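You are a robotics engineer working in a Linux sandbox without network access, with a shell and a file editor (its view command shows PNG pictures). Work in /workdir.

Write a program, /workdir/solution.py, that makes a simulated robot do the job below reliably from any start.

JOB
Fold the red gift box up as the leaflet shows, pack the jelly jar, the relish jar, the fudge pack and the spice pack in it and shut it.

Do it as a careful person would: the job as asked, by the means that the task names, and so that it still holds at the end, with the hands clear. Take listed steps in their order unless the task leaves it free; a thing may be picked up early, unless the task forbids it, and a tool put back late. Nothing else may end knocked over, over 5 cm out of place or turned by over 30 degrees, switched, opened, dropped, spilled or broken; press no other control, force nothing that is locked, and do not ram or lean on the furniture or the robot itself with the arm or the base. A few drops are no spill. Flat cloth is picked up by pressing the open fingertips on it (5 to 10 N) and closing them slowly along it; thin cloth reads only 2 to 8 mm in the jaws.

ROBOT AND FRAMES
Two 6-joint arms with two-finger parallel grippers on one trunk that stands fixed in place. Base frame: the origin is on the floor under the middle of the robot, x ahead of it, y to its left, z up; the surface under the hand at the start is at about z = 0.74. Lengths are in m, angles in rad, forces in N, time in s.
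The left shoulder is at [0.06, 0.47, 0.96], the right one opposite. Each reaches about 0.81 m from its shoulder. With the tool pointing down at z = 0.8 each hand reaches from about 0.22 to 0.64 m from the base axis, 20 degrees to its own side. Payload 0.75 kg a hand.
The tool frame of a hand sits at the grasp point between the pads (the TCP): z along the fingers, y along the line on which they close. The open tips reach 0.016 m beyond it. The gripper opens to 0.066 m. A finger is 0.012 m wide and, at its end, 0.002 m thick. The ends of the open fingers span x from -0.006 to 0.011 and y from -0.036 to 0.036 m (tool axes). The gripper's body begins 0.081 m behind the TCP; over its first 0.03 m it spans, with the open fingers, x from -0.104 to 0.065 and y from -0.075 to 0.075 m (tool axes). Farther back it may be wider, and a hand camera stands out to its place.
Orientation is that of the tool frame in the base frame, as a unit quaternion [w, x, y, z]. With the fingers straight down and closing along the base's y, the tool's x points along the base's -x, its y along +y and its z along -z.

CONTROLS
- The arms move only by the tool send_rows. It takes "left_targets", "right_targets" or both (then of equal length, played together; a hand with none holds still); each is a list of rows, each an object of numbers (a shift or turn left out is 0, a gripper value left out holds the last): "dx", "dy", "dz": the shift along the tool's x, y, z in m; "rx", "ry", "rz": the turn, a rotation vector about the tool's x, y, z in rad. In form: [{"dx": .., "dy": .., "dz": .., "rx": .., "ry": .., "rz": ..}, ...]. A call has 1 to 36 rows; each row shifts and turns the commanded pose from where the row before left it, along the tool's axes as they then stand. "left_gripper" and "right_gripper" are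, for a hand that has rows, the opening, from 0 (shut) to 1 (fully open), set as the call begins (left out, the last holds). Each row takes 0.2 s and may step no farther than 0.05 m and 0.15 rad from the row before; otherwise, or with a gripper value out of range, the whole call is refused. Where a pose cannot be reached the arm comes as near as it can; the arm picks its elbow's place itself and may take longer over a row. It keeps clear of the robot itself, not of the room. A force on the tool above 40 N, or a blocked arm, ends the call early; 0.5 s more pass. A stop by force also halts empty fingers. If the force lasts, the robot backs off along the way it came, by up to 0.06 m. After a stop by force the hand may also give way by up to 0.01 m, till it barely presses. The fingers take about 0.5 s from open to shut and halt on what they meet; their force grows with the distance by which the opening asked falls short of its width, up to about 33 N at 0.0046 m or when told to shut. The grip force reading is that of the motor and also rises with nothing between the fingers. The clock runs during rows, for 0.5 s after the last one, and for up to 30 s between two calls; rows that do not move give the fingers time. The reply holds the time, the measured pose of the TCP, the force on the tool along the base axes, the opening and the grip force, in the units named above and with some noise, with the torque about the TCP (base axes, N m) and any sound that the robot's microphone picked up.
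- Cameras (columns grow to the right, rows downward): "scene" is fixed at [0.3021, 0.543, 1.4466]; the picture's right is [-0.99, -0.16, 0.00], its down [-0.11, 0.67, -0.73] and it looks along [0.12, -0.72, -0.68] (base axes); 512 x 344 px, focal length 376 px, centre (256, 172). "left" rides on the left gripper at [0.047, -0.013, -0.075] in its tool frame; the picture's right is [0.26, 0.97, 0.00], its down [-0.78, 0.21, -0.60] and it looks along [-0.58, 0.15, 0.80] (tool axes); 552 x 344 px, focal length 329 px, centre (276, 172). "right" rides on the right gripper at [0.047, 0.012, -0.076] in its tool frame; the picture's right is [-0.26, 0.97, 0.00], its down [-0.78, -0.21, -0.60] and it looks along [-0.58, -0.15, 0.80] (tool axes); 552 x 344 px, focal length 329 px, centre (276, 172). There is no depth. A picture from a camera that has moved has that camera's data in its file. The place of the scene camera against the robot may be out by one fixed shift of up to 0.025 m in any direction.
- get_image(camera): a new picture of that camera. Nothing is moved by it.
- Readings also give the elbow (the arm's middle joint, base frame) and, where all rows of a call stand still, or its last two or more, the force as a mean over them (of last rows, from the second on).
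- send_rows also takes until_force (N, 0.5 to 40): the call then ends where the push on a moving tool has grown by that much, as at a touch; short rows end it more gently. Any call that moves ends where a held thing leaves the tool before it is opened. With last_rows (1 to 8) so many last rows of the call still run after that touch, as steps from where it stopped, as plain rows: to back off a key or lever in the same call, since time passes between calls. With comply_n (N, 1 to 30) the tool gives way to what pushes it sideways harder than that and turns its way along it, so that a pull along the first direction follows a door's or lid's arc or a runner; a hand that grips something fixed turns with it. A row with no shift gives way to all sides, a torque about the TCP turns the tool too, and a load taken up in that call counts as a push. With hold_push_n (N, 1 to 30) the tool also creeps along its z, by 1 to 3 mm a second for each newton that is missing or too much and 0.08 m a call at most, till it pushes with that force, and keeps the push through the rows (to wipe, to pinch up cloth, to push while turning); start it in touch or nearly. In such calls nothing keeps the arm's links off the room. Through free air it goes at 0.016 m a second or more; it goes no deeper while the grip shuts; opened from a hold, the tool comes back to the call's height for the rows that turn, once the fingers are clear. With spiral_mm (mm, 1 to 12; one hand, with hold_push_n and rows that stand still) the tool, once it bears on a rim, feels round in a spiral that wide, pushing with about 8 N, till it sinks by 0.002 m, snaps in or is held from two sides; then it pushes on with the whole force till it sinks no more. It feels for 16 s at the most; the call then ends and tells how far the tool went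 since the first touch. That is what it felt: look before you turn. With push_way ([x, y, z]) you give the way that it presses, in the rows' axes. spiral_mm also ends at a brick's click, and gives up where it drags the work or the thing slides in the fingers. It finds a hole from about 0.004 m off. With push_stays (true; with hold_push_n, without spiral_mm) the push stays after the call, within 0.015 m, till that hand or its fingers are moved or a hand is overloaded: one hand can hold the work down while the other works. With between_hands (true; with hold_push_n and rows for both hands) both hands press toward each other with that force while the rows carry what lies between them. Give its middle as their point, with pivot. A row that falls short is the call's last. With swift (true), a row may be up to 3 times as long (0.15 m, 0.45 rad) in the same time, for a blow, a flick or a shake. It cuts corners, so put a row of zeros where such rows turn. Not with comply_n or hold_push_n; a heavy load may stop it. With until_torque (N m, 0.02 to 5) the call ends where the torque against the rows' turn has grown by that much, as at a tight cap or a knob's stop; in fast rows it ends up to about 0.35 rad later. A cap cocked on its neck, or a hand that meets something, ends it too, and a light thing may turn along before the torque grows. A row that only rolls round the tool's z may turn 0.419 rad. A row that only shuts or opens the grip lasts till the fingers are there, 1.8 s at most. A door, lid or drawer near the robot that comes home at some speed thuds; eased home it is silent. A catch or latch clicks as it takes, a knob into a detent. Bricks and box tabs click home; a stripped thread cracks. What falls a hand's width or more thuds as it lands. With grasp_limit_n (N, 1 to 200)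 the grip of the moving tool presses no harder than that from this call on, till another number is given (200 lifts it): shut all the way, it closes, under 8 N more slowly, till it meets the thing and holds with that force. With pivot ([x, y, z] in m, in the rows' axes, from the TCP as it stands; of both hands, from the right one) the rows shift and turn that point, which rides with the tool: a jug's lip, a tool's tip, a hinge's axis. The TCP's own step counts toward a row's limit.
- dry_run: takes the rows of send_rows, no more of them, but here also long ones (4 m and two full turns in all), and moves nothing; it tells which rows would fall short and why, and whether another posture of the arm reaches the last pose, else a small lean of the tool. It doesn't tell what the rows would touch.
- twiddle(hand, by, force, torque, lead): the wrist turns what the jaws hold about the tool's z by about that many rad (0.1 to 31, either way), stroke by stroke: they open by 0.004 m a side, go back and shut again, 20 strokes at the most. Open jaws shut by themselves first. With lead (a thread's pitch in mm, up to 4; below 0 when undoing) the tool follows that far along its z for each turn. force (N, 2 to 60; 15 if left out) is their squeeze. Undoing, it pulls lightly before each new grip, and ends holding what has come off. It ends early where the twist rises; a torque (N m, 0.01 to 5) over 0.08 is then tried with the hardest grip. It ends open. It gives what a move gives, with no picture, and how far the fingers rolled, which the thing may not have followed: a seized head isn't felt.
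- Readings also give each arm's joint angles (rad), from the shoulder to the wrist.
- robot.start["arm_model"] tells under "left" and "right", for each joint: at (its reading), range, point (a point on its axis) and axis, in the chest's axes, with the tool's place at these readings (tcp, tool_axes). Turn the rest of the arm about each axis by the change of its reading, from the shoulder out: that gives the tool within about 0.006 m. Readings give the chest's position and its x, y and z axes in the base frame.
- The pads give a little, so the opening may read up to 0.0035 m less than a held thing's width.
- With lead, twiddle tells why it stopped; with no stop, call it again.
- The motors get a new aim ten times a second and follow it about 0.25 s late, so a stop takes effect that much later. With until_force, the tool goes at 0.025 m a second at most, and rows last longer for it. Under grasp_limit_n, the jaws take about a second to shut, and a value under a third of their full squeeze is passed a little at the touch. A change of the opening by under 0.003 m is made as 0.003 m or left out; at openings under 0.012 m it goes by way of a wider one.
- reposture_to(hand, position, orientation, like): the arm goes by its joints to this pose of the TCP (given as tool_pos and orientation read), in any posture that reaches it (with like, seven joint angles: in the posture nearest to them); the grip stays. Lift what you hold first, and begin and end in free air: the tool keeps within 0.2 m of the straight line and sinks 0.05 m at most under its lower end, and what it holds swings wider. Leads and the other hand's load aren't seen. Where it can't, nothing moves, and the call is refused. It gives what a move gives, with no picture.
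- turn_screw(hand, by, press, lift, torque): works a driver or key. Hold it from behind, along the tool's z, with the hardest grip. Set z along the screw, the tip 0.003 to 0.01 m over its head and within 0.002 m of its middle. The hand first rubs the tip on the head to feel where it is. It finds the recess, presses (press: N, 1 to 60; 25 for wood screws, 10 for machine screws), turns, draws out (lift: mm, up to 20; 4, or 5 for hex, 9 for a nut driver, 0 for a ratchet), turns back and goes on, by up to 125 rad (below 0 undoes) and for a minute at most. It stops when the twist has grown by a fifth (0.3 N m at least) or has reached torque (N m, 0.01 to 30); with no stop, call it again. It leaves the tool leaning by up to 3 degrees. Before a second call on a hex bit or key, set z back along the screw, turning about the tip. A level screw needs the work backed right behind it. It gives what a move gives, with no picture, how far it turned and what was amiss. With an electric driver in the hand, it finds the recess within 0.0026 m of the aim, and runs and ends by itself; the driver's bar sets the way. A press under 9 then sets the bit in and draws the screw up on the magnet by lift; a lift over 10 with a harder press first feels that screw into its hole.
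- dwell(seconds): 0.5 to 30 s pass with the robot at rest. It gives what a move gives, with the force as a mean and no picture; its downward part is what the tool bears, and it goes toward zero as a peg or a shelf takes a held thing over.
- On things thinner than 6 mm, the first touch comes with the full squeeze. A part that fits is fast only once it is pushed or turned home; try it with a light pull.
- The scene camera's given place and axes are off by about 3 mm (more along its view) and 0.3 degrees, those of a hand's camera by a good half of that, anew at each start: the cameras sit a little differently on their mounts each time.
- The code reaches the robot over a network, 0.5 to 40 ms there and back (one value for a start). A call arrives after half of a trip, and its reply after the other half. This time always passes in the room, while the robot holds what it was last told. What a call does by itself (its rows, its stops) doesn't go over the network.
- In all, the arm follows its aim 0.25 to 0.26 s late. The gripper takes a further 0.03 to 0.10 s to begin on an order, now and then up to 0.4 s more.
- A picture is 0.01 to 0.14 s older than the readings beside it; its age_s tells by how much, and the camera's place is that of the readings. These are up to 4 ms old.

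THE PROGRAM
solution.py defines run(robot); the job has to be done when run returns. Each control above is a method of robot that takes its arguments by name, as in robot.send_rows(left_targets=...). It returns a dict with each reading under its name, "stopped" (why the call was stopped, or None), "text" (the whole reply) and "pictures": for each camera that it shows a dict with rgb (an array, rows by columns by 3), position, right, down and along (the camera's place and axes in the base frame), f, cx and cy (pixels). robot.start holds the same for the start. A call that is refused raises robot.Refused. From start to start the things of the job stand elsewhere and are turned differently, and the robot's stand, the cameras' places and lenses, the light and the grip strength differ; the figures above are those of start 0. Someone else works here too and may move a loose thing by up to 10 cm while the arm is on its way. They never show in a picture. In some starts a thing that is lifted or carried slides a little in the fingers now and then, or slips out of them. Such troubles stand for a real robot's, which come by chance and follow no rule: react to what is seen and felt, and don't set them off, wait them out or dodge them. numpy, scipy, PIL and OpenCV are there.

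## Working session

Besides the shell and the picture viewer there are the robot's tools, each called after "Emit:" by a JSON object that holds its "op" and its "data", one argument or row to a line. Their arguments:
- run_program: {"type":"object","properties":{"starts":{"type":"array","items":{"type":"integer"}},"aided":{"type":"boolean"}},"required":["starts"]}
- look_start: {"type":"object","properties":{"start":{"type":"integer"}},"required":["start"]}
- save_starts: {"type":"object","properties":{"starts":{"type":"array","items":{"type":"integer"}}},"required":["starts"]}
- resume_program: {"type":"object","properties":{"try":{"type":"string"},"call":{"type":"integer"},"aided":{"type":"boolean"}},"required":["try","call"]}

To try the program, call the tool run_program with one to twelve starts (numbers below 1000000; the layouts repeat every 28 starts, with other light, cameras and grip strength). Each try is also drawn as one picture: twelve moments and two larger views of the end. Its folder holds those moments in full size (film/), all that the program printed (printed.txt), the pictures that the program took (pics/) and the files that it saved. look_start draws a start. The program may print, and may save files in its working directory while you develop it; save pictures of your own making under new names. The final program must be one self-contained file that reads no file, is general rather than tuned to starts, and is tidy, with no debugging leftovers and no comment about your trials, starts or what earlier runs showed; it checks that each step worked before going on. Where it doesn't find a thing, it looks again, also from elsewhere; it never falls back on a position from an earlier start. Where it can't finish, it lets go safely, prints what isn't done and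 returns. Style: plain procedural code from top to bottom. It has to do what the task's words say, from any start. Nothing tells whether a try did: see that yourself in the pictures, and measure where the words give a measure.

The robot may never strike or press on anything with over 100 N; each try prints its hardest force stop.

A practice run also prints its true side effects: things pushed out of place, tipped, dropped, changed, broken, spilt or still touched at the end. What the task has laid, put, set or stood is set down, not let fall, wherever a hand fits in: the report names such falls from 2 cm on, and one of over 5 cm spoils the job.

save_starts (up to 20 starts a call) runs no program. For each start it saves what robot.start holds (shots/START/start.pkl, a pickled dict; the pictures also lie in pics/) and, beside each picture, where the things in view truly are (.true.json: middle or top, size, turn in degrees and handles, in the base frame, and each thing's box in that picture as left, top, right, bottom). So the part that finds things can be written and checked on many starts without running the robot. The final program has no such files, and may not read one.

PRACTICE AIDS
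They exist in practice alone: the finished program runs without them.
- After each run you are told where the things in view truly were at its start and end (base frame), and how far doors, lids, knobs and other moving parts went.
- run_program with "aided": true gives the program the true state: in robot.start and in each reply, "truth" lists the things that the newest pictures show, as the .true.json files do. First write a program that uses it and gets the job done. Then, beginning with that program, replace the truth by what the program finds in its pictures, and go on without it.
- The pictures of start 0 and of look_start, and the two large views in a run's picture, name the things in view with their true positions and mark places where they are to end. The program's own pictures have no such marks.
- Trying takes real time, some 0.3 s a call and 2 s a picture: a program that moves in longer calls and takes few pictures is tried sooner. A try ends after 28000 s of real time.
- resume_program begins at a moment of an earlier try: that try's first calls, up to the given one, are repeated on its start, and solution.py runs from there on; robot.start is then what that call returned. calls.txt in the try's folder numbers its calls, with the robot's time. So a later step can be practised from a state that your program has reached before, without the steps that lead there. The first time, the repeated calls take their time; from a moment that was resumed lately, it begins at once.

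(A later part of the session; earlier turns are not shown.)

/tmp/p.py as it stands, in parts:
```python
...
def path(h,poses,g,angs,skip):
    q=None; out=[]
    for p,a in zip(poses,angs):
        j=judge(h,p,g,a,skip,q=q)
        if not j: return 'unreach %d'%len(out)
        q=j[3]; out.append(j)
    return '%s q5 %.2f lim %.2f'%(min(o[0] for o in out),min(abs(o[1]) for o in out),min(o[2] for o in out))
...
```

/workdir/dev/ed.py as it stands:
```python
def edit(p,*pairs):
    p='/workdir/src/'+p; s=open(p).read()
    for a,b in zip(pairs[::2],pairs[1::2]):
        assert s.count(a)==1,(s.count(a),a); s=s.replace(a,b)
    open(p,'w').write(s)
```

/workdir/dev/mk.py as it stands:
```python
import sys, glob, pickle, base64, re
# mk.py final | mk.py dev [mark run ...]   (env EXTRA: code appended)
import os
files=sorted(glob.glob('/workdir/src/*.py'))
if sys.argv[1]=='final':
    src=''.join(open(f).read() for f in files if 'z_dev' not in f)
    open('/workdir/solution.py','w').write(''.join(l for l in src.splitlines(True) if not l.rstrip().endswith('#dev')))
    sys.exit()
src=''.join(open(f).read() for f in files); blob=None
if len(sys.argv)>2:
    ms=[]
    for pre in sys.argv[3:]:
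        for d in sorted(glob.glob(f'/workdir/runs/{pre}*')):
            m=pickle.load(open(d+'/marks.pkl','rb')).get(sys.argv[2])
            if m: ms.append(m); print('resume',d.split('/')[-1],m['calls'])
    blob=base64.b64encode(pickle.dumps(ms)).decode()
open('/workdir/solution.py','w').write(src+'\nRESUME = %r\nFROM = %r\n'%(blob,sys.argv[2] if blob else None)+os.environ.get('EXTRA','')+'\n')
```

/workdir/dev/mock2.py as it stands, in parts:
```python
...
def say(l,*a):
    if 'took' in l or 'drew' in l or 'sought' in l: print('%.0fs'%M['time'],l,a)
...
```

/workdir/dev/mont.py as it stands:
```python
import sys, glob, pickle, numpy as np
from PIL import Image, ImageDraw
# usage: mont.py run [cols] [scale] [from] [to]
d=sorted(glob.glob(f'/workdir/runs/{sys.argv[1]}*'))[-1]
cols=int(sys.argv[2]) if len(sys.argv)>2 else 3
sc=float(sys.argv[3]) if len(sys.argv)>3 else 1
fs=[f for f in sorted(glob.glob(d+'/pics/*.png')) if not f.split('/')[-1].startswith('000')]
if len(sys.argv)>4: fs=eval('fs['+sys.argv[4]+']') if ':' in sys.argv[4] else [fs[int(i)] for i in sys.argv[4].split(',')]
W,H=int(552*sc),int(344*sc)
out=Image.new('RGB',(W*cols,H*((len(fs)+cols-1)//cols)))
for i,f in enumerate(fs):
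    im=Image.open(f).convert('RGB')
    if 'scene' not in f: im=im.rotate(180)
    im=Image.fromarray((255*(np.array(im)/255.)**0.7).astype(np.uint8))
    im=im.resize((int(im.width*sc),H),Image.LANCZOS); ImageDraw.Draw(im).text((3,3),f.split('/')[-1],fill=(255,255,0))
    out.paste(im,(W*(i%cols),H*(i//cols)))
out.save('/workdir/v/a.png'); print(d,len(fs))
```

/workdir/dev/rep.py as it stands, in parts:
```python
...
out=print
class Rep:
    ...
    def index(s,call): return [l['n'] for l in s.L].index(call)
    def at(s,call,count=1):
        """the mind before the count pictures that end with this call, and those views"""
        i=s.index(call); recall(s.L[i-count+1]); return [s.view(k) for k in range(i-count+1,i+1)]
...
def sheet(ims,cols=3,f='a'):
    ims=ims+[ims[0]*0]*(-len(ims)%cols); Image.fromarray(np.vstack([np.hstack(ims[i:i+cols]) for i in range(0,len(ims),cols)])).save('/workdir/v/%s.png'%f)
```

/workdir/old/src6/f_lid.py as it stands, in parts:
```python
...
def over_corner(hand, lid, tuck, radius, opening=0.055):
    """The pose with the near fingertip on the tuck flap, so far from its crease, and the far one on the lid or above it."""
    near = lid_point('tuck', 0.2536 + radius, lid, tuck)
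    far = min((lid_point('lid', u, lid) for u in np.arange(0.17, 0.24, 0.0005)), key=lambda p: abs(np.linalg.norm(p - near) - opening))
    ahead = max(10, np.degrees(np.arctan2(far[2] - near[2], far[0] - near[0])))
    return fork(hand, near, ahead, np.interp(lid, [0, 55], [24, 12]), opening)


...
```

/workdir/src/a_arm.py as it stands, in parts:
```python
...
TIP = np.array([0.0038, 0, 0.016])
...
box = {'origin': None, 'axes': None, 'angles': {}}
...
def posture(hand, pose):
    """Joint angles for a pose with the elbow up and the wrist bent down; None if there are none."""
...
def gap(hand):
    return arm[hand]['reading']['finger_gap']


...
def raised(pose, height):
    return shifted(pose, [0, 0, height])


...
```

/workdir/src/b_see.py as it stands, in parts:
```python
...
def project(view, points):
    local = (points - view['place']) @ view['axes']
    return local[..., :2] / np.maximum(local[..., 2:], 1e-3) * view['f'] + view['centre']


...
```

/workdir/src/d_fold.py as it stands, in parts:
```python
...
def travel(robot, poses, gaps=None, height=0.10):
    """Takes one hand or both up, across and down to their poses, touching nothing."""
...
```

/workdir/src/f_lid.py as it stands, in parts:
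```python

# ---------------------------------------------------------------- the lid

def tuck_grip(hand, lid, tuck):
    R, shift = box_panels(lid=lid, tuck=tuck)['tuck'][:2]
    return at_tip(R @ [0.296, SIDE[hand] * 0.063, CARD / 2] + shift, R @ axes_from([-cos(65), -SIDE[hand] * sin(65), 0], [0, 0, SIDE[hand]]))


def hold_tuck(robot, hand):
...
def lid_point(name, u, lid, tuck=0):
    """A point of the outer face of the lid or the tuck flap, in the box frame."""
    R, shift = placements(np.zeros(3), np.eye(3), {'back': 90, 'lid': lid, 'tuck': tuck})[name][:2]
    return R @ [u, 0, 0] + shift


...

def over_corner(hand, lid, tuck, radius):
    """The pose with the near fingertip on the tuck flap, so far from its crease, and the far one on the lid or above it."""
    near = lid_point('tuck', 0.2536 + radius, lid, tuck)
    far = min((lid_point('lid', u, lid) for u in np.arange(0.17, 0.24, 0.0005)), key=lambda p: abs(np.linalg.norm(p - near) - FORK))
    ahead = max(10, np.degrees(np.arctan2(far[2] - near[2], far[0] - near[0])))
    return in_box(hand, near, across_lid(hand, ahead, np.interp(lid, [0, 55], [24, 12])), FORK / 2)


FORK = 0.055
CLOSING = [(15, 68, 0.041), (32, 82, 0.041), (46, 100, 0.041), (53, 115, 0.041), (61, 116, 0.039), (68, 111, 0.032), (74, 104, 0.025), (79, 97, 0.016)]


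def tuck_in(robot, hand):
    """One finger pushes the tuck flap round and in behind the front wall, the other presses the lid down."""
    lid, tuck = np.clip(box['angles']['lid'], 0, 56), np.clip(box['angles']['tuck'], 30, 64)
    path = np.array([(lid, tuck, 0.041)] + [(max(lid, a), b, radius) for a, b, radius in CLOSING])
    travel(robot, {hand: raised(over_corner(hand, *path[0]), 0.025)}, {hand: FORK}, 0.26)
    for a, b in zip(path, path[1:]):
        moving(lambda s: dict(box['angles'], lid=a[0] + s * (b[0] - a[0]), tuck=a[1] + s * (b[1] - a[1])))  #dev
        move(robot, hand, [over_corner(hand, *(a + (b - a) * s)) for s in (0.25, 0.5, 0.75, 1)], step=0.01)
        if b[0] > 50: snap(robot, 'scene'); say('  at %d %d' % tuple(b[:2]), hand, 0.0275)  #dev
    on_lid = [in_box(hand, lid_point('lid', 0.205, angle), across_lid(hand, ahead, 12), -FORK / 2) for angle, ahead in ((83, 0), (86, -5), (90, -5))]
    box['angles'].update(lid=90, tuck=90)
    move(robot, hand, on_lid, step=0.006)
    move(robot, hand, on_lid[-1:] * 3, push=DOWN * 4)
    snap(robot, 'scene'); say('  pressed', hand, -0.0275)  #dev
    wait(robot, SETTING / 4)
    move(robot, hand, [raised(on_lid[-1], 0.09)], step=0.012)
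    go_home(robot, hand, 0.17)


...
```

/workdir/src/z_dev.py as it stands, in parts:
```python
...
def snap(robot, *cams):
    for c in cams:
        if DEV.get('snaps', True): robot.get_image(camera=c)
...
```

```bash
cd /workdir; for r in 044_start2 044_start8 043_start3; do sed -n '/== creased/,$p' runs/$r/dev.txt | cut -c1-140; done; python3 - <<'EOF'
exec(open('/workdir/dev/rep.py').read())
r=Rep('051_start5'); r.at(459)
for p in CLOSING:
    pose=over_corner('right',*p); tip=box['axes'].T@(pose[0]+pose[1]@(TIP+[0,-0.0275,0])-box['origin']); q=posture('right',pose)
    out(p,tip*1000,'edge',lid_point('tuck',0.3145,*p[:2])*1000,'axis',pose[1][:,2],q)
EOF
python3 dev/mont.py 051_start5 3 1 "0:0" >/dev/null 2>&1; ls runs/051_start5/pics | sed -n '75,100p' | tr '\n' ' '
```

```text
467 805s == creased tuck=55 lw=91 rw=93? | 438 9 741 y3 t0
474 819s   at 53 115 [-48.3  -6.6 108.9] g55.8 [-13. -14.   3.] lid=51 tuck=98 lw=91 rw=93 | 446 13 741 y1 t0
476 821s   at 61 116 [-50.7  -7.4  92.9] g54.6 [10. 14.  1.] lid=61 tuck=96 lw=91 rw=93 | 449 13 741 y1 t0
478 822s   at 68 111 [-54.9  -6.7  86.1] g55.0 [ 6. 10.  3.] lid=66 tuck=90 lw=91 rw=93 | 449 13 741 y1 t0
480 824s   at 74 104 [-59.5  -5.4  78.4] g55.0 [ -9. -11.   2.] lid=73 tuck=78 lw=91 rw=93 | 449 13 741 y2 t0
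482 825s   at 79 97 [-60.8  -5.1  79.2] g54.2 [2. 3. 2.] lid=75 tuck=72 lw=91 rw=93 | 449 13 741 y2 t0
485 828s   pressed [-10.   -3.7  72. ] g53.8 [-7. -7. 10.] lid=86 tuck=48 lw=91 rw=93 | 449 12 741 y2 t0
   see 495 find_box share 0.94 err [-0.7  1.   0.1] *lid+1 *tuck+2 rw-9
501 863s   at 53 68 [-72.9   0.6 120. ] g55.0 [-6. -5.  3.] lid=56 tuck=60 lw=91 rw=93 | 449 10 741 y2 t0
503 864s   at 53 82 [-68.4  -0.9 111.8] g55.4 [10. 14. -0.] lid=58 tuck=71 lw=91 rw=93 | 449 10 741 y2 t0
505 866s   at 53 100 [-61.6  -1.  103.6] g55.4 [-10.  -9.   1.] lid=60 tuck=86 lw=91 rw=93 | 449 10 741 y2 t0
507 868s   at 53 115 [-52.6  -1.2 100. ] g55.4 [-16. -17.   1.] lid=61 tuck=100 lw=91 rw=93 | 449 10 741 y2 t0
509 870s   at 61 116 [-53.4  -1.3  86.9] g56.2 [ 9. 13. -1.] lid=67 tuck=103 lw=91 rw=93 | 449 10 741 y2 t0
511 871s   at 68 111 [-54.6  -1.7  83.3] g52.6 [-3. -2.  1.] lid=69 tuck=106 lw=91 rw=93 | 449 10 741 y2 t0
513 872s   at 74 104 [-57.9  -1.2  78.3] g55.8 [-7. -8.  4.] lid=73 tuck=100 lw=91 rw=93 | 449 10 741 y2 t0
515 874s   at 79 97 [-58.9  -1.1  78.5] g56.2 [-4. -4.  2.] lid=74 tuck=100 lw=91 rw=93 | 449 10 741 y2 t0
518 876s   pressed [-11.    1.8  65.7] g55.8 [1. 1. 7.] lid=91 tuck=88 lw=91 rw=93 | 449 10 741 y2 t0
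   see 528 find_box share 0.95 err [0.5 0.5 0.3] *lid-0 *tuck+2 rw-9
528 895s == step4 lid=91 tuck=88? lw=91 rw=93? | 449 10 741 y2 t0
528 895s END lid=91 tuck=88? lw=91 rw=93? | 449 10 741 y2 t0
472 815s == creased tuck=54 lw=90 rw=91? | 429 1 741 y0 t0
479 830s   at 53 115 [-46.8  -3.6 106.1] g55.8 [-14. -15.   3.] lid=51 tuck=110 lw=90 rw=90 | 429 1 741 y0 t0
481 832s   at 61 116 [-46.9  -4.3  96. ] g54.9 [ 8. 12.  2.] lid=54 tuck=115 lw=90 rw=90 | 429 1 741 y0 t0
483 834s   at 68 111 [-50.8  -4.3  90.2] g55.8 [-3. -2.  6.] lid=60 tuck=112 lw=90 rw=90 | 429 1 741 y0 t0
485 835s   at 74 104 [-55.3  -3.9  82.1] g56.1 [-4. -6.  4.] lid=68 tuck=107 lw=90 rw=90 | 429 1 741 y0 t0
487 837s   at 79 97 [-57.1  -3.5  81.6] g56.1 [3. 4. 5.] lid=70 tuck=103 lw=90 rw=90 | 429 1 741 y0 t0
   ! call 488 ['shut_lid', 'tuck_in', 'move'] ['stopped in row 3 (right hand): the held thing left the tool; the commanded pose is now the m
491 840s   pressed [-11.3   1.3  66.7] g54.9 [-3. -4.  6.] lid=91 tuck=89? lw=90 rw=90 | 429 0 741 y0 t0
   see 501 find_box share 0.94 err [-0.1  2.5 -0.1] *lid-0 *tuck+1
501 859s == step4 lid=91 tuck=89? lw=90? rw=90? | 429 0 741 y0 t0
501 859s END lid=91 tuck=89? lw=90? rw=90? | 429 0 741 y0 t0
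449 786s == creased tuck=55 lw=89 rw=92? | 424 1 741 y4 t0
456 801s   at 53 115 [-47.1  -4.  100.8] g55.4 [-11. -14.   4.] lid=52 tuck=114 lw=89 rw=92 | 424 1 741 y4 t0
458 802s   at 61 116 [-49.2  -4.1  89.9] g55.6 [ 7. 12.  2.] lid=58 tuck=115 lw=89 rw=92 | 424 1 741 y4 t0
460 804s   at 68 111 [-52.7  -4.4  83.4] g55.8 [2. 4. 8.] lid=64 tuck=112 lw=89 rw=92 | 424 1 741 y4 t0
462 805s   at 74 104 [-57.1  -3.8  75.8] g56.2 [-0. -1.  7.] lid=71 tuck=107 lw=89 rw=92 | 424 1 741 y4 t0
464 806s   at 79 97 [-58.2  -3.9  76.1] g56.3 [-0.  1.  5.] lid=73 tuck=105 lw=89 rw=92 | 424 1 741 y4 t0
   ! call 465 ['shut_lid', 'tuck_in', 'move'] ['stopped in row 4 (right hand): the held thing left the tool; the commanded pose is now the m
468 810s   pressed [-12.8   0.7  64.8] g55.1 [-8. -9.  5.] lid=91 tuck=89? lw=89 rw=92 | 424 1 741 y4 t0
   BAD 478 find_box share 0.93 err [ 2.8  1.3 -0. ] *lid+15 *tuck+1
478 829s == shut_lid lid=91 tuck=89? lw=89? rw=92? | 424 1 741 y4 t0?
478 829s END lid=91 tuck=89? lw=89? rw=92? | 424 1 741 y4 t0?
(15, 68, 0.041) [ -8.76  -0.   193.34] edge [-28.51   0.   195.77] axis [ 0.18  0.35 -0.92] [0.88 0.57 0.   1.15 0.1  1.03 2.43]
(32, 82, 0.041) [-40.09  -0.   156.86] edge [-58.27   0.   148.77] axis [ 0.18  0.28 -0.94] [0.94 0.57 0.   1.27 0.03 0.97 2.52]
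(46, 100, 0.041) [-49.8  -0.  119.9] edge [-60.93   0.   103.4 ] axis [ 0.18  0.23 -0.96] [ 0.97  0.62  0.    1.29 -0.02  0.93  2.58]
(53, 115, 0.041) [-45.5   -0.   101.69] edge [-49.64   0.    82.23] axis [ 0.18  0.21 -0.96] [ 0.97  0.66  0.    1.27 -0.04  0.93  2.59]
(61, 116, 0.039) [-48.52  -0.    88.04] edge [-49.66   0.    66.17] axis [ 0.24  0.2  -0.95] [ 1.    0.66  0.    1.33 -0.13  0.85  2.66]
(68, 111, 0.032) [-53.59  -0.    81.21] edge [-54.09   0.    52.31] axis [ 0.23  0.2  -0.95] [ 1.01  0.66  0.    1.35 -0.13  0.84  2.67]
(74, 104, 0.025) [-58.14  -0.    75.91] edge [-59.4    0.    40.03] axis [ 0.22  0.2  -0.96] [ 1.01  0.67  0.    1.36 -0.11  0.83  2.66]
(79, 97, 0.016) [-60.92  -0.    74.42] edge [-64.06   0.    29.63] axis [ 0.18  0.2  -0.96] [ 1.    0.68  0.    1.34 -0.06  0.85  2.63]
354_scene.json 354_scene.png 356_scene.json 356_scene.png 360_scene.json 360_scene.png 366_left.json 366_left.png 373_left.json 373_left.png 374_right.json 374_right.png 375_scene.json 375_scene.png 378_left.json 378_left.png 383_left.json 383_left.png 389_left.json 389_left.png 394_left.json 394_left.png 395_right.json 395_right.png 396_scene.json 396_scene.png 
```

```bash
cd /workdir; cat > /tmp/z1.py <<'EOF'
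exec(open('/workdir/dev/rep.py').read())
ims=[]
for spec in sys.argv[1:]:
    run,calls=spec.split(':'); r=Rep(run)
    for c in calls.split(','):
        v=r.at(int(c))[0]; p=np.int32(project(v,box['origin']+[-0.02,0,0.07])); im=np.uint8(255*(np.clip(cv2.imdecode(r.L[r.index(int(c))]['pic']['rgb'],1),0,255)/255)**.6)
        if v['camera']=='scene': im=cv2.resize(cv2.copyMakeBorder(im,80,80,80,80,0)[p[1]+25:p[1]+135,p[0]+10:p[0]+150],(552,434),interpolation=cv2.INTER_CUBIC)
        else: im=cv2.copyMakeBorder(im[::-1,::-1],0,90,0,0,0)
        cv2.putText(im,f'{run} {c}',(5,15),0,0.5,(255,255,0)); ims.append(im)
sheet(ims,3)
EOF
python3 /tmp/z1.py 051_start5:466,468,470 044_start2:474,476,478
```

```text
(no output)
```

View /workdir/v/a.png

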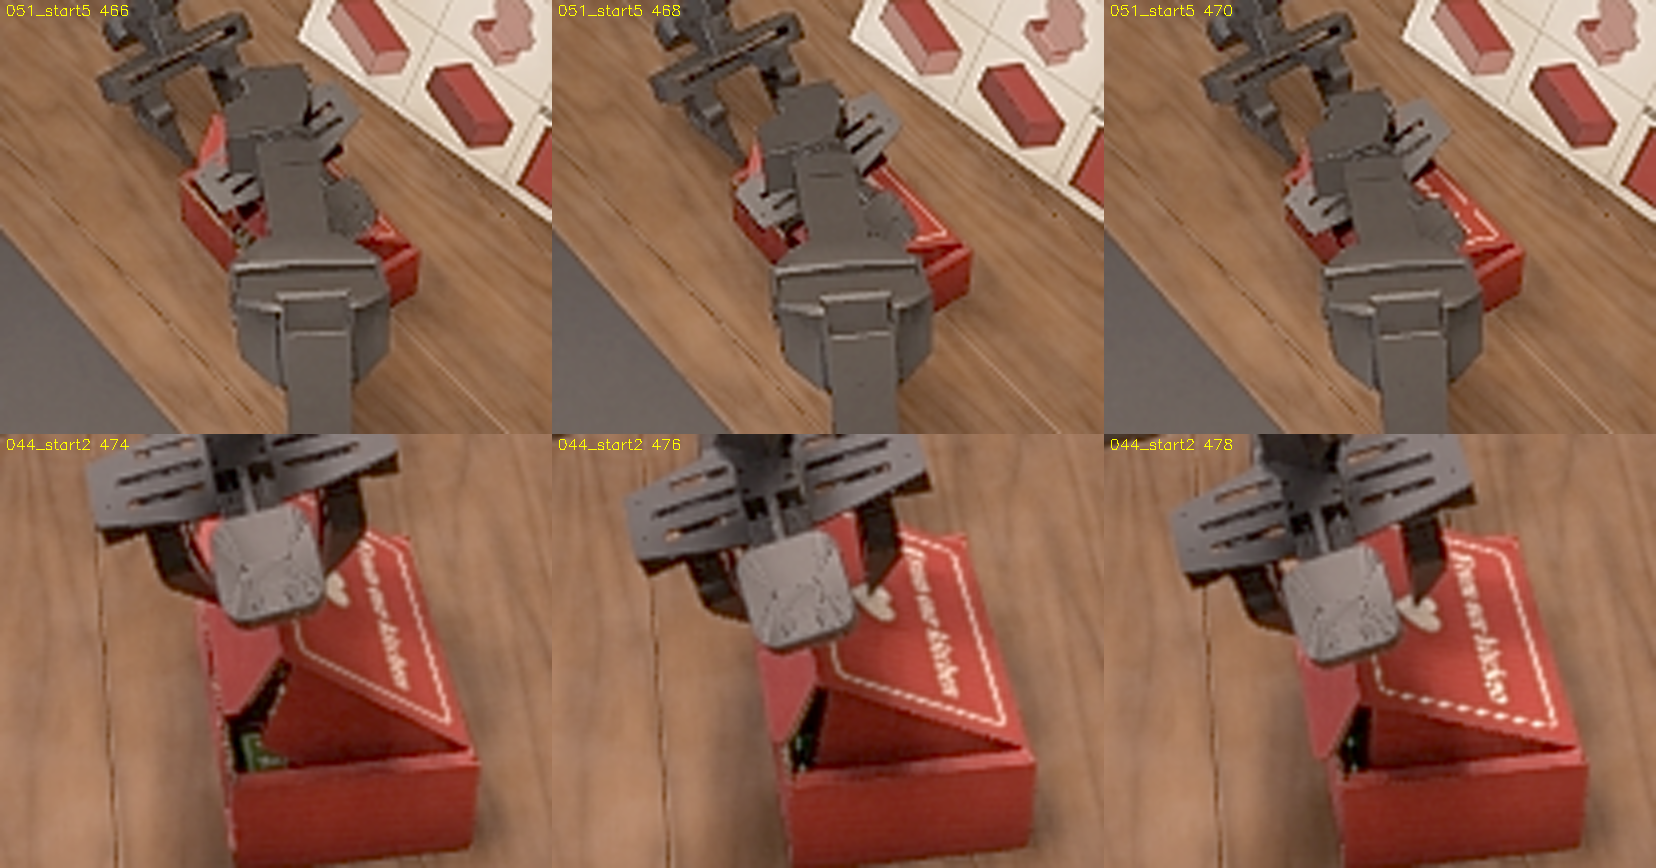

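```bash
cd /workdir; cat > /tmp/e.py <<'EOF'
exec(open('/workdir/dev/ed.py').read())
edit('f_lid.py','''def over_corner(hand, lid, tuck, radius):''','''def over_corner(hand, lid, tuck, radius, opening):''',
'''np.linalg.norm(p - near) - FORK))''','''np.linalg.norm(p - near) - opening))''',
'''[24, 12])), FORK / 2)


FORK = 0.055
CLOSING = [(15, 68, 0.041), (32, 82, 0.041), (46, 100, 0.041), (53, 115, 0.041), (61, 116, 0.039), (68, 111, 0.032), (74, 104, 0.025), (79, 97, 0.016)]
''','''[24, 12])), opening / 2)
''','''# ---------------------------------------------------------------- the lid
''','''# ---------------------------------------------------------------- the lid

# Rows of: the lid's angle, the tuck flap's angle, how far from its crease a finger pushes the flap, and the finger gap.
CLOSING = [(15, 68, 0.043, 0.057), (32, 84, 0.043, 0.057), (43, 104, 0.043, 0.057), (50, 124, 0.043, 0.05), (58, 128, 0.041, 0.047),
           (66, 122, 0.034, 0.047), (73, 111, 0.025, 0.051), (79, 98, 0.016, 0.055)]

''','''    path = np.array([(lid, tuck, 0.041)] + [(max(lid, a), b, radius) for a, b, radius in CLOSING])
    travel(robot, {hand: raised(over_corner(hand, *path[0]), 0.025)}, {hand: FORK}, 0.26)
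''','''    path = np.array([(lid, tuck, *CLOSING[0][2:])] + [(max(lid - 6, row[0]), *row[1:]) for row in CLOSING])
    travel(robot, {hand: raised(over_corner(hand, *path[0]), 0.025)}, {hand: path[0, 3]}, 0.26)
''','''(0.25, 0.5, 0.75, 1)], step=0.01)
        if b[0] > 50: snap(robot, 'scene'); say('  at %d %d' % tuple(b[:2]), hand, 0.0275)  #dev''','''(0.25, 0.5, 0.75, 1)], b[3], 0.01)
        snap(robot, 'scene'); say('  at %d %d' % tuple(b[:2]), hand, b[3] / 2)  #dev''',
'''-FORK / 2) for angle, ahead in''','''-path[-1, 3] / 2) for angle, ahead in''')
EOF
python3 /tmp/e.py; python3 dev/mk.py dev;  python3 dev/mock2.py 24 all 2>&1 | sed -n '/== creased/,$p' | cut -c1-200; python3 dev/mk.py dev creased 051_start5 044_start2
```

```text
742s == creased
781s == end
resume 051_start5 459
resume 044_start2 467
```

```bash
cd /workdir; ls runs | tail -5; cat src/f_lid.py
```

```text
048_start24
048_start5
049_start5
050_start5
051_start5


# ---------------------------------------------------------------- the lid

# Rows of: the lid's angle, the tuck flap's angle, how far from its crease a finger pushes the flap, and the finger gap.
CLOSING = [(15, 68, 0.043, 0.057), (32, 84, 0.043, 0.057), (43, 104, 0.043, 0.057), (50, 124, 0.043, 0.05), (58, 128, 0.041, 0.047),
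           (66, 122, 0.034, 0.047), (73, 111, 0.025, 0.051), (79, 98, 0.016, 0.055)]


def tuck_grip(hand, lid, tuck):
    R, shift = box_panels(lid=lid, tuck=tuck)['tuck'][:2]
    return at_tip(R @ [0.296, SIDE[hand] * 0.063, CARD / 2] + shift, R @ axes_from([-cos(65), -SIDE[hand] * sin(65), 0], [0, 0, SIDE[hand]]))


def hold_tuck(robot, hand):
    """Pinches the flat tuck flap, which holds the lid for the other hand."""
    take_hold(robot, hand, lambda: tuck_grip(hand, 0, 0), 0.06, 0.05, 0.2)


def fold_wing(robot, hand):
    """Sweeps a wing of the lid round with the shut fingers, far enough for it to stay square."""
    name = hand + ' wing'
    for _ in range(3):
        poses = [in_box(hand, (0.064 - 0.045 * sin(a), 0.087 + 0.045 * cos(a), 0.135), lean(hand, np.interp(a, [40, 110], [0, 30]), 60, 90))
                 for a in np.linspace(-30, 148, 17)]
        box['angles'][name] = 88
        sweep(robot, hand, poses, shifted(poses[0], box_way(hand, [0, 0.06, 0.03])), 0.15)
        go_home(robot, hand, 0.15)
        if look(robot, [hand], name)[name] > 72:
            return
    raise Stuck(f'the {hand} wing does not stay in')


def hold_wall(robot, hand):
    press(robot, {hand: on_wall(hand)}, {hand: 0.05}, 0.12, 14)


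def crease_tuck(robot, hand):
    """Bends the pinched tuck flap square to the lid and lets it go."""
    moving(lambda s: dict(box['angles'], lid=-8 * s, tuck=98 * s))  #dev
    move(robot, hand, [tuck_grip(hand, -8 * s, 98 * s) for s in np.linspace(0, 1, 16)[1:]])
    wait(robot, SETTING / 2)
    snap(robot, 'scene'); say('  bent', hand)  #dev
    moving(lambda s: dict(box['angles'], lid=-8 + 8 * s, tuck=98 - 38 * s))  #dev
    move(robot, hand, [tuck_grip(hand, -8 + 8 * s, 98 - 38 * s) for s in np.linspace(0, 1, 6)[1:]])
    box['angles'].update(lid=0, tuck=56)
    let_go(robot, hand, 0.06)
    go_home(robot, hand, 0.2)
    if look(robot, [hand], 'tuck')['tuck'] < 30:
        raise Stuck('the tuck flap does not stay bent')


def lid_point(name, u, lid, tuck=0):
    """A point of the outer face of the lid or the tuck flap, in the box frame."""
    R, shift = placements(np.zeros(3), np.eye(3), {'back': 90, 'lid': lid, 'tuck': tuck})[name][:2]
    return R @ [u, 0, 0] + shift


def across_lid(hand, ahead, inward):
    return turn([0, np.radians(-ahead), 0]) @ lean(hand, 0, inward, -90)


def over_corner(hand, lid, tuck, radius, opening):
    """The pose with the near fingertip on the tuck flap, so far from its crease, and the far one on the lid or above it."""
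    near = lid_point('tuck', 0.2536 + radius, lid, tuck)
    far = min((lid_point('lid', u, lid) for u in np.arange(0.17, 0.24, 0.0005)), key=lambda p: abs(np.linalg.norm(p - near) - opening))
    ahead = max(10, np.degrees(np.arctan2(far[2] - near[2], far[0] - near[0])))
    return in_box(hand, near, across_lid(hand, ahead, np.interp(lid, [0, 55], [24, 12])), opening / 2)


def tuck_in(robot, hand):
    """One finger pushes the tuck flap round and in behind the front wall, the other presses the lid down."""
    lid, tuck = np.clip(box['angles']['lid'], 0, 56), np.clip(box['angles']['tuck'], 30, 64)
    path = np.array([(lid, tuck, *CLOSING[0][2:])] + [(max(lid - 6, row[0]), *row[1:]) for row in CLOSING])
    travel(robot, {hand: raised(over_corner(hand, *path[0]), 0.025)}, {hand: path[0, 3]}, 0.26)
    for a, b in zip(path, path[1:]):
        moving(lambda s: dict(box['angles'], lid=a[0] + s * (b[0] - a[0]), tuck=a[1] + s * (b[1] - a[1])))  #dev
        move(robot, hand, [over_corner(hand, *(a + (b - a) * s)) for s in (0.25, 0.5, 0.75, 1)], b[3], 0.01)
        snap(robot, 'scene'); say('  at %d %d' % tuple(b[:2]), hand, b[3] / 2)  #dev
    on_lid = [in_box(hand, lid_point('lid', 0.205, angle), across_lid(hand, ahead, 12), -path[-1, 3] / 2) for angle, ahead in ((83, 0), (86, -5), (90, -5))]
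    box['angles'].update(lid=90, tuck=90)
    move(robot, hand, on_lid, step=0.006)
    move(robot, hand, on_lid[-1:] * 3, push=DOWN * 4)
    snap(robot, 'scene'); say('  pressed', hand, -0.0275)  #dev
    wait(robot, SETTING / 4)
    move(robot, hand, [raised(on_lid[-1], 0.09)], step=0.012)
    go_home(robot, hand, 0.17)


def shut_lid(robot):
    """Steps 6 and 7 of the leaflet."""
    square_up(robot, WORK_PLACE, on_wall)
    hold_tuck(robot, 'left')
    fold_wing(robot, 'right')
    let_go(robot, 'left', 0.09)
    find_box(robot)
    hold_tuck(robot, 'right')
    fold_wing(robot, 'left')
    mark('wings')  #dev
    hold_wall(robot, 'left')
    crease_tuck(robot, 'right')
    mark('creased')  #dev
    for _ in range(4):
        tuck_in(robot, 'right')
        let_go(robot, 'left', 0.06, 0.05)
        if find_box(robot, 'lid', 'tuck')['lid'] > 82 and box['angles']['tuck'] > 75:
            return
        hold_wall(robot, 'left')
    raise Stuck('the lid does not stay shut')


# ---------------------------------------------------------------- the job

def withdraw(robot):
    """Lets go of everything and takes both hands clear."""
    for hand in HANDS:
        restart_from_reading(hand)
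        if arm[hand]['goal'][0][2] < TABLE + 0.17 or gap(hand) < 0.01:
            let_go(robot, hand, 0.07, max(0.03, gap(hand) + 0.01))
        go_home(robot, hand)


def run(robot):
    steps = [('find the box, the jars and the packs', survey), ('make room on the table', clear_table), ('fold the box', fold_tray),
             ('pack the jars and the packs', pack_all), ('shut the lid', shut_lid)]
    set_up(robot)
    for done, (_, step) in enumerate(steps):
        try:
            step(robot)
            mark('step%d' % done)  #dev
        except (Stuck, robot.Refused) as trouble:
            print(f'Stopped: {trouble}. Not done: ' + '; '.join(words for words, _ in steps[done:]) + '.')
            try:
                withdraw(robot)
            except (Stuck, robot.Refused) as further:
                print(f'The hands are not quite clear: {further}.')
            return
    print('The box is folded, packed and shut.')
```

Emit:
{"op": "resume_program", "data": {
  "try": "051_start5",
  "call": 459,
  "aided": true
}}

```text
start 5: the program ran to its end; ended at 851 s after 33 calls; force stops 1, the hardest at 40 N; side effects: none; picture: runs/052_start5/film.png
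truly, at the start (base frame, m): red gift box middle [0.246, -0.046, 0.741], turned -88.0 degrees; jelly jar middle [0.417, 0.182, 0.76], turned 75.0 degrees; red gift box inside top [0.25, -0.046, 0.743], turned -88.0 degrees; relish jar middle [0.369, -0.316, 0.76], turned 7.0 degrees; fudge pack middle [0.49, 0.31, 0.75], turned -153.0 degrees; spice pack middle [0.448, -0.261, 0.75], turned -39.0 degrees; red gift box right lid wing middle [0.443, -0.149, 0.741], turned to 0.0 degrees (shut 90.0, open 0.0); red gift box right outer wall middle [0.252, -0.177, 0.741], turned to 0.0 degrees (shut 90.0, open 0.0); red gift box right wall top middle [0.253, -0.213, 0.741], turned to 0.0 degrees (shut 90.0, open 0.0); red gift box back wall middle [0.343, -0.042, 0.741], turned to -0.0 degrees (shut 90.0, open 0.0); red gift box right inner wall middle [0.255, -0.248, 0.741], turned to 0.0 degrees (shut 90.0, open 0.0); red gift box lid middle [0.438, -0.038, 0.741], turned to -0.0 degrees (shut 90.0, open 0.0); red gift box left back ear middle [0.336, 0.081, 0.741], turned to 0.0 degrees (shut 90.0, open 0.0); red gift box left lid wing middle [0.434, 0.073, 0.741], turned to 0.0 degrees (shut 90.0, open 0.0); red gift box left wall top middle [0.24, 0.121, 0.741], turned to 0.0 degrees (shut 90.0, open 0.0); red gift box left outer wall middle [0.241, 0.085, 0.741], turned to 0.0 degrees (shut 90.0, open 0.0)
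truly, at the end (base frame, m): red gift box left wall top middle [0.416, 0.093, 0.807], turned to 82.6 degrees (shut 90.0, open 0.0); red gift box right wall top middle [0.408, -0.097, 0.807], turned to 81.3 degrees (shut 90.0, open 0.0); red gift box left outer wall middle [0.416, 0.096, 0.774], turned to 89.6 degrees (shut 90.0, open 0.0); red gift box right outer wall middle [0.408, -0.101, 0.774], turned to 89.6 degrees (shut 90.0, open 0.0); red gift box left inner wall middle [0.415, 0.089, 0.775], turned to 96.7 degrees (shut 90.0, open 0.0); red gift box left lid wing middle [0.415, 0.084, 0.78], turned to 92.3 degrees (shut 90.0, open 0.0); red gift box right inner wall middle [0.408, -0.094, 0.776], turned to 98.0 degrees (shut 90.0, open 0.0); red gift box front wall middle [0.347, 0.0, 0.774], turned to 89.2 degrees (shut 90.0, open 0.0); red gift box lid middle [0.412, -0.002, 0.804], turned to 90.9 degrees (shut 90.0, open 0.0); red gift box back wall middle [0.475, -0.005, 0.774], turned to 91.1 degrees (shut 90.0, open 0.0)
truly, parts that move: red gift box right lid wing turns from 90 (shut) to 0 (open) degrees: 0 at the start, 0 to 150.3 on the way, 89.5 at the end; red gift box right outer wall turns from 90 (shut) to 0 (open) degrees: 0 at the start, 0 to 90.4 on the way, 89.6 at the end; red gift box right wall top turns from 90 (shut) to 0 (open) degrees: 0 at the start, -0.2 to 98.9 on the way, 81.3 at the end; red gift box back wall turns from 90 (shut) to 0 (open) degrees: -0 at the start, -0 to 91.2 on the way, 91.1 at the end; red gift box right inner wall turns from 90 (shut) to 0 (open) degrees: 0 at the start, 0 to 109.9 on the way, 98 at the end; red gift box lid turns from 90 (shut) to 0 (open) degrees: -0 at the start, -3.2 to 90.9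 on the way, 90.9 at the end; red gift box left back ear turns from 90 (shut) to 0 (open) degrees: 0 at the start, 0 to 90 on the way, 89.6 at the end; red gift box left lid wing turns from 90 (shut) to 0 (open) degrees: 0 at the start, -2.8 to 154.5 on the way, 92.3 at the end
The box is folded, packed and shut.
```

Emit:
{"op": "resume_program", "data": {
  "try": "044_start2",
  "call": 467,
  "aided": true
}}

```text
start 2: the program ran to its end; ended at 850 s after 35 calls; force stops 1, the hardest at 40 N; side effects: none; picture: runs/053_start2/film.png
truly, at the start (base frame, m): red gift box middle [0.343, -0.144, 0.741], turned -112.0 degrees; jelly jar middle [0.469, 0.103, 0.76], turned 49.0 degrees; red gift box inside top [0.347, -0.145, 0.743], turned -112.0 degrees; relish jar middle [0.433, -0.343, 0.76], turned -154.0 degrees; fudge pack middle [0.408, 0.25, 0.75], turned -97.0 degrees; spice pack middle [0.668, -0.338, 0.75], turned 107.0 degrees; red gift box right outer wall middle [0.295, -0.265, 0.741], turned to 0.0 degrees (shut 90.0, open 0.0); red gift box right back ear middle [0.386, -0.294, 0.741], turned to 0.0 degrees (shut 90.0, open 0.0); red gift box left front ear middle [0.301, 0.007, 0.741], turned to -0.0 degrees (shut 90.0, open 0.0); red gift box back wall middle [0.433, -0.18, 0.741], turned to -0.0 degrees (shut 90.0, open 0.0); red gift box right wall top middle [0.281, -0.299, 0.741], turned to 0.0 degrees (shut 90.0, open 0.0); red gift box right inner wall middle [0.268, -0.331, 0.741], turned to 0.0 degrees (shut 90.0, open 0.0); red gift box right front ear middle [0.209, -0.223, 0.741], turned to -0.0 degrees (shut 90.0, open 0.0); red gift box left wall top middle [0.406, 0.011, 0.741], turned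 to 0.0 degrees (shut 90.0, open 0.0); red gift box left outer wall middle [0.392, -0.022, 0.741], turned to 0.0 degrees (shut 90.0, open 0.0); red gift box right lid wing middle [0.481, -0.319, 0.741], turned to 0.0 degrees (shut 90.0, open 0.0)
truly, at the end (base frame, m): red gift box left wall top middle [0.443, 0.106, 0.807], turned to 82.6 degrees (shut 90.0, open 0.0); red gift box right wall top middle [0.453, -0.085, 0.807], turned to 79.7 degrees (shut 90.0, open 0.0); red gift box left outer wall middle [0.443, 0.109, 0.774], turned to 89.6 degrees (shut 90.0, open 0.0); red gift box left inner wall middle [0.444, 0.102, 0.775], turned to 96.8 degrees (shut 90.0, open 0.0); red gift box right outer wall middle [0.453, -0.088, 0.774], turned to 89.7 degrees (shut 90.0, open 0.0); red gift box right inner wall middle [0.453, -0.081, 0.776], turned to 99.5 degrees (shut 90.0, open 0.0); red gift box front wall middle [0.384, 0.007, 0.774], turned to 89.2 degrees (shut 90.0, open 0.0); red gift box lid middle [0.449, 0.011, 0.804], turned to 90.9 degrees (shut 90.0, open 0.0); red gift box back wall middle [0.512, 0.014, 0.774], turned to 91.2 degrees (shut 90.0, open 0.0)
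truly, parts that move: red gift box right outer wall turns from 90 (shut) to 0 (open) degrees: 0 at the start, 0 to 90.4 on the way, 89.7 at the end; red gift box right back ear turns from 90 (shut) to 0 (open) degrees: 0 at the start, -1.5 to 148.6 on the way, 89.6 at the end; red gift box left front ear turns from 90 (shut) to 0 (open) degrees: -0 at the start, -5.3 to 152.3 on the way, 89.6 at the end; red gift box back wall turns from 90 (shut) to 0 (open) degrees: -0 at the start, -0 to 140.1 on the way, 91.2 at the end; red gift box right wall top turns from 90 (shut) to 0 (open) degrees: 0 at the start, -0.3 to 95.3 on the way, 79.7 at the end; red gift box right inner wall turns from 90 (shut) to 0 (open) degrees: 0 at the start, 0 to 111.5 on the way, 99.5 at the end; red gift box right front ear turns from 90 (shut) to 0 (open) degrees: -0 at the start, -5.3 to 149.5 on the way, 89.6 at the end; red gift box left wall top turns from 90 (shut) to 0 (open) degrees: 0 at the start, -0.7 to 98.6 on the way, 82.6 at the end
The box is folded, packed and shut.
```

```bash
cd /workdir; cut -c1-260 runs/052_start5/dev.txt; echo; cut -c1-260 runs/053_start2/dev.txt
```

```text
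463 819s   at 15 68 [-10.1  -0.9 196.8] g56.7 [14. 16.  2.] lid=12 tuck=70 lw=92 rw=90 | 411 -2 741 y-2 t0
465 821s   at 32 84 [-39.2   0.3 162.1] g56.8 [3. 1. 7.] lid=26 tuck=83 lw=92 rw=90 | 411 -2 741 y-2 t0
467 823s   at 43 104 [-47.   -2.4 131.4] g57.4 [-1. -2.  8.] lid=36 tuck=99 lw=92 rw=90 | 411 -2 741 y-2 t0
469 824s   at 50 124 [-43.3  -5.5 112. ] g49.6 [-12. -12.   4.] lid=48 tuck=112 lw=92 rw=90 | 412 -2 741 y-2 t0
471 826s   at 58 128 [-44.7  -5.6  99. ] g47.5 [ 7. 14.  1.] lid=55 tuck=116? lw=92 rw=90 | 412 -2 741 y-2 t0
473 827s   at 66 122 [-48.   -5.7  91.5] g47.7 [ 7. 12.  2.] lid=60 tuck=116? lw=92 rw=90 | 412 -2 741 y-2 t0
475 828s   at 73 111 [-56.1  -5.   86. ] g51.7 [-7. -9.  3.] lid=66 tuck=104 lw=92 rw=90 | 412 -2 741 y-2 t0
477 830s   at 79 98 [-59.1  -4.7  84.2] g54.7 [3. 3. 8.] lid=69 tuck=102 lw=92 rw=90 | 412 -2 741 y-2 t0
480 832s   pressed [-12.3   0.1  66. ] g54.7 [-10. -10.   3.] lid=91 tuck=89? lw=92 rw=90 | 412 -2 741 y-2 t0
   see 490 find_box share 0.95 err [-2.9  2.9 -0.9] *lid+6 *tuck-5
490 851s == step4 lid=91 tuck=89? lw=92 rw=90? | 412 -2 741 y-2 t0?
490 851s END lid=91 tuck=89? lw=92 rw=90? | 412 -2 741 y-2 t0?

471 814s   at 15 68 [-10.   -0.8 192.4] g56.6 [17. 18.  4.] lid=12 tuck=76 lw=91 rw=93 | 438 9 741 y3 t0
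473 816s   at 32 84 [-41.4  -0.8 155.3] g56.9 [12. 13.  2.] lid=29 tuck=87 lw=91 rw=93 | 438 9 741 y3 t0
475 818s   at 43 104 [-49.1  -2.2 122.9] g56.9 [-4. -6.  6.] lid=40 tuck=102 lw=91 rw=93 | 438 9 741 y3 t0
477 820s   at 50 124 [-41.1  -4.7 108.8] g49.9 [-13. -13.   3.] lid=52 tuck=105 lw=91 rw=93 | 448 12 741 y3 t0
   ! call 478 ['shut_lid', 'tuck_in', 'move'] ['stopped in row 3 (right hand): the held thing left the tool; the commanded pose is now the measured one']
481 823s   at 58 128 [-43.2  -5.3  94.6] g46.0 [ 9. 14.  2.] lid=61 tuck=107 lw=91 rw=93 | 449 12 741 y3 t0
483 825s   at 66 122 [-47.6  -3.7  85.3] g46.4 [12. 17. -1.] lid=67 tuck=104 lw=91 rw=93 | 449 11 741 y3 t0
485 826s   at 73 111 [-53.8  -2.3  81.5] g51.5 [ -8. -11.   3.] lid=71 tuck=102 lw=91 rw=93 | 448 11 741 y3 t0
487 828s   at 79 98 [-58.8  -1.9  76.8] g55.8 [3. 5. 6.] lid=76 tuck=100 lw=91 rw=93 | 448 11 741 y3 t0
490 830s   pressed [-11.3   2.1  65.3] g55.4 [-10. -12.   6.] lid=91 tuck=89? lw=91 rw=93 | 448 11 741 y3 t0
   BAD 500 find_box share 0.68 err [-16.4  -0.5  -0.1] *lid+0 *tuck+1 rw-9
500 849s == step4 lid=91 tuck=89? lw=91? rw=93? | 448 11 741 y3 t0?
500 849s END lid=91 tuck=89? lw=91? rw=93? | 448 11 741 y3 t0?
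```

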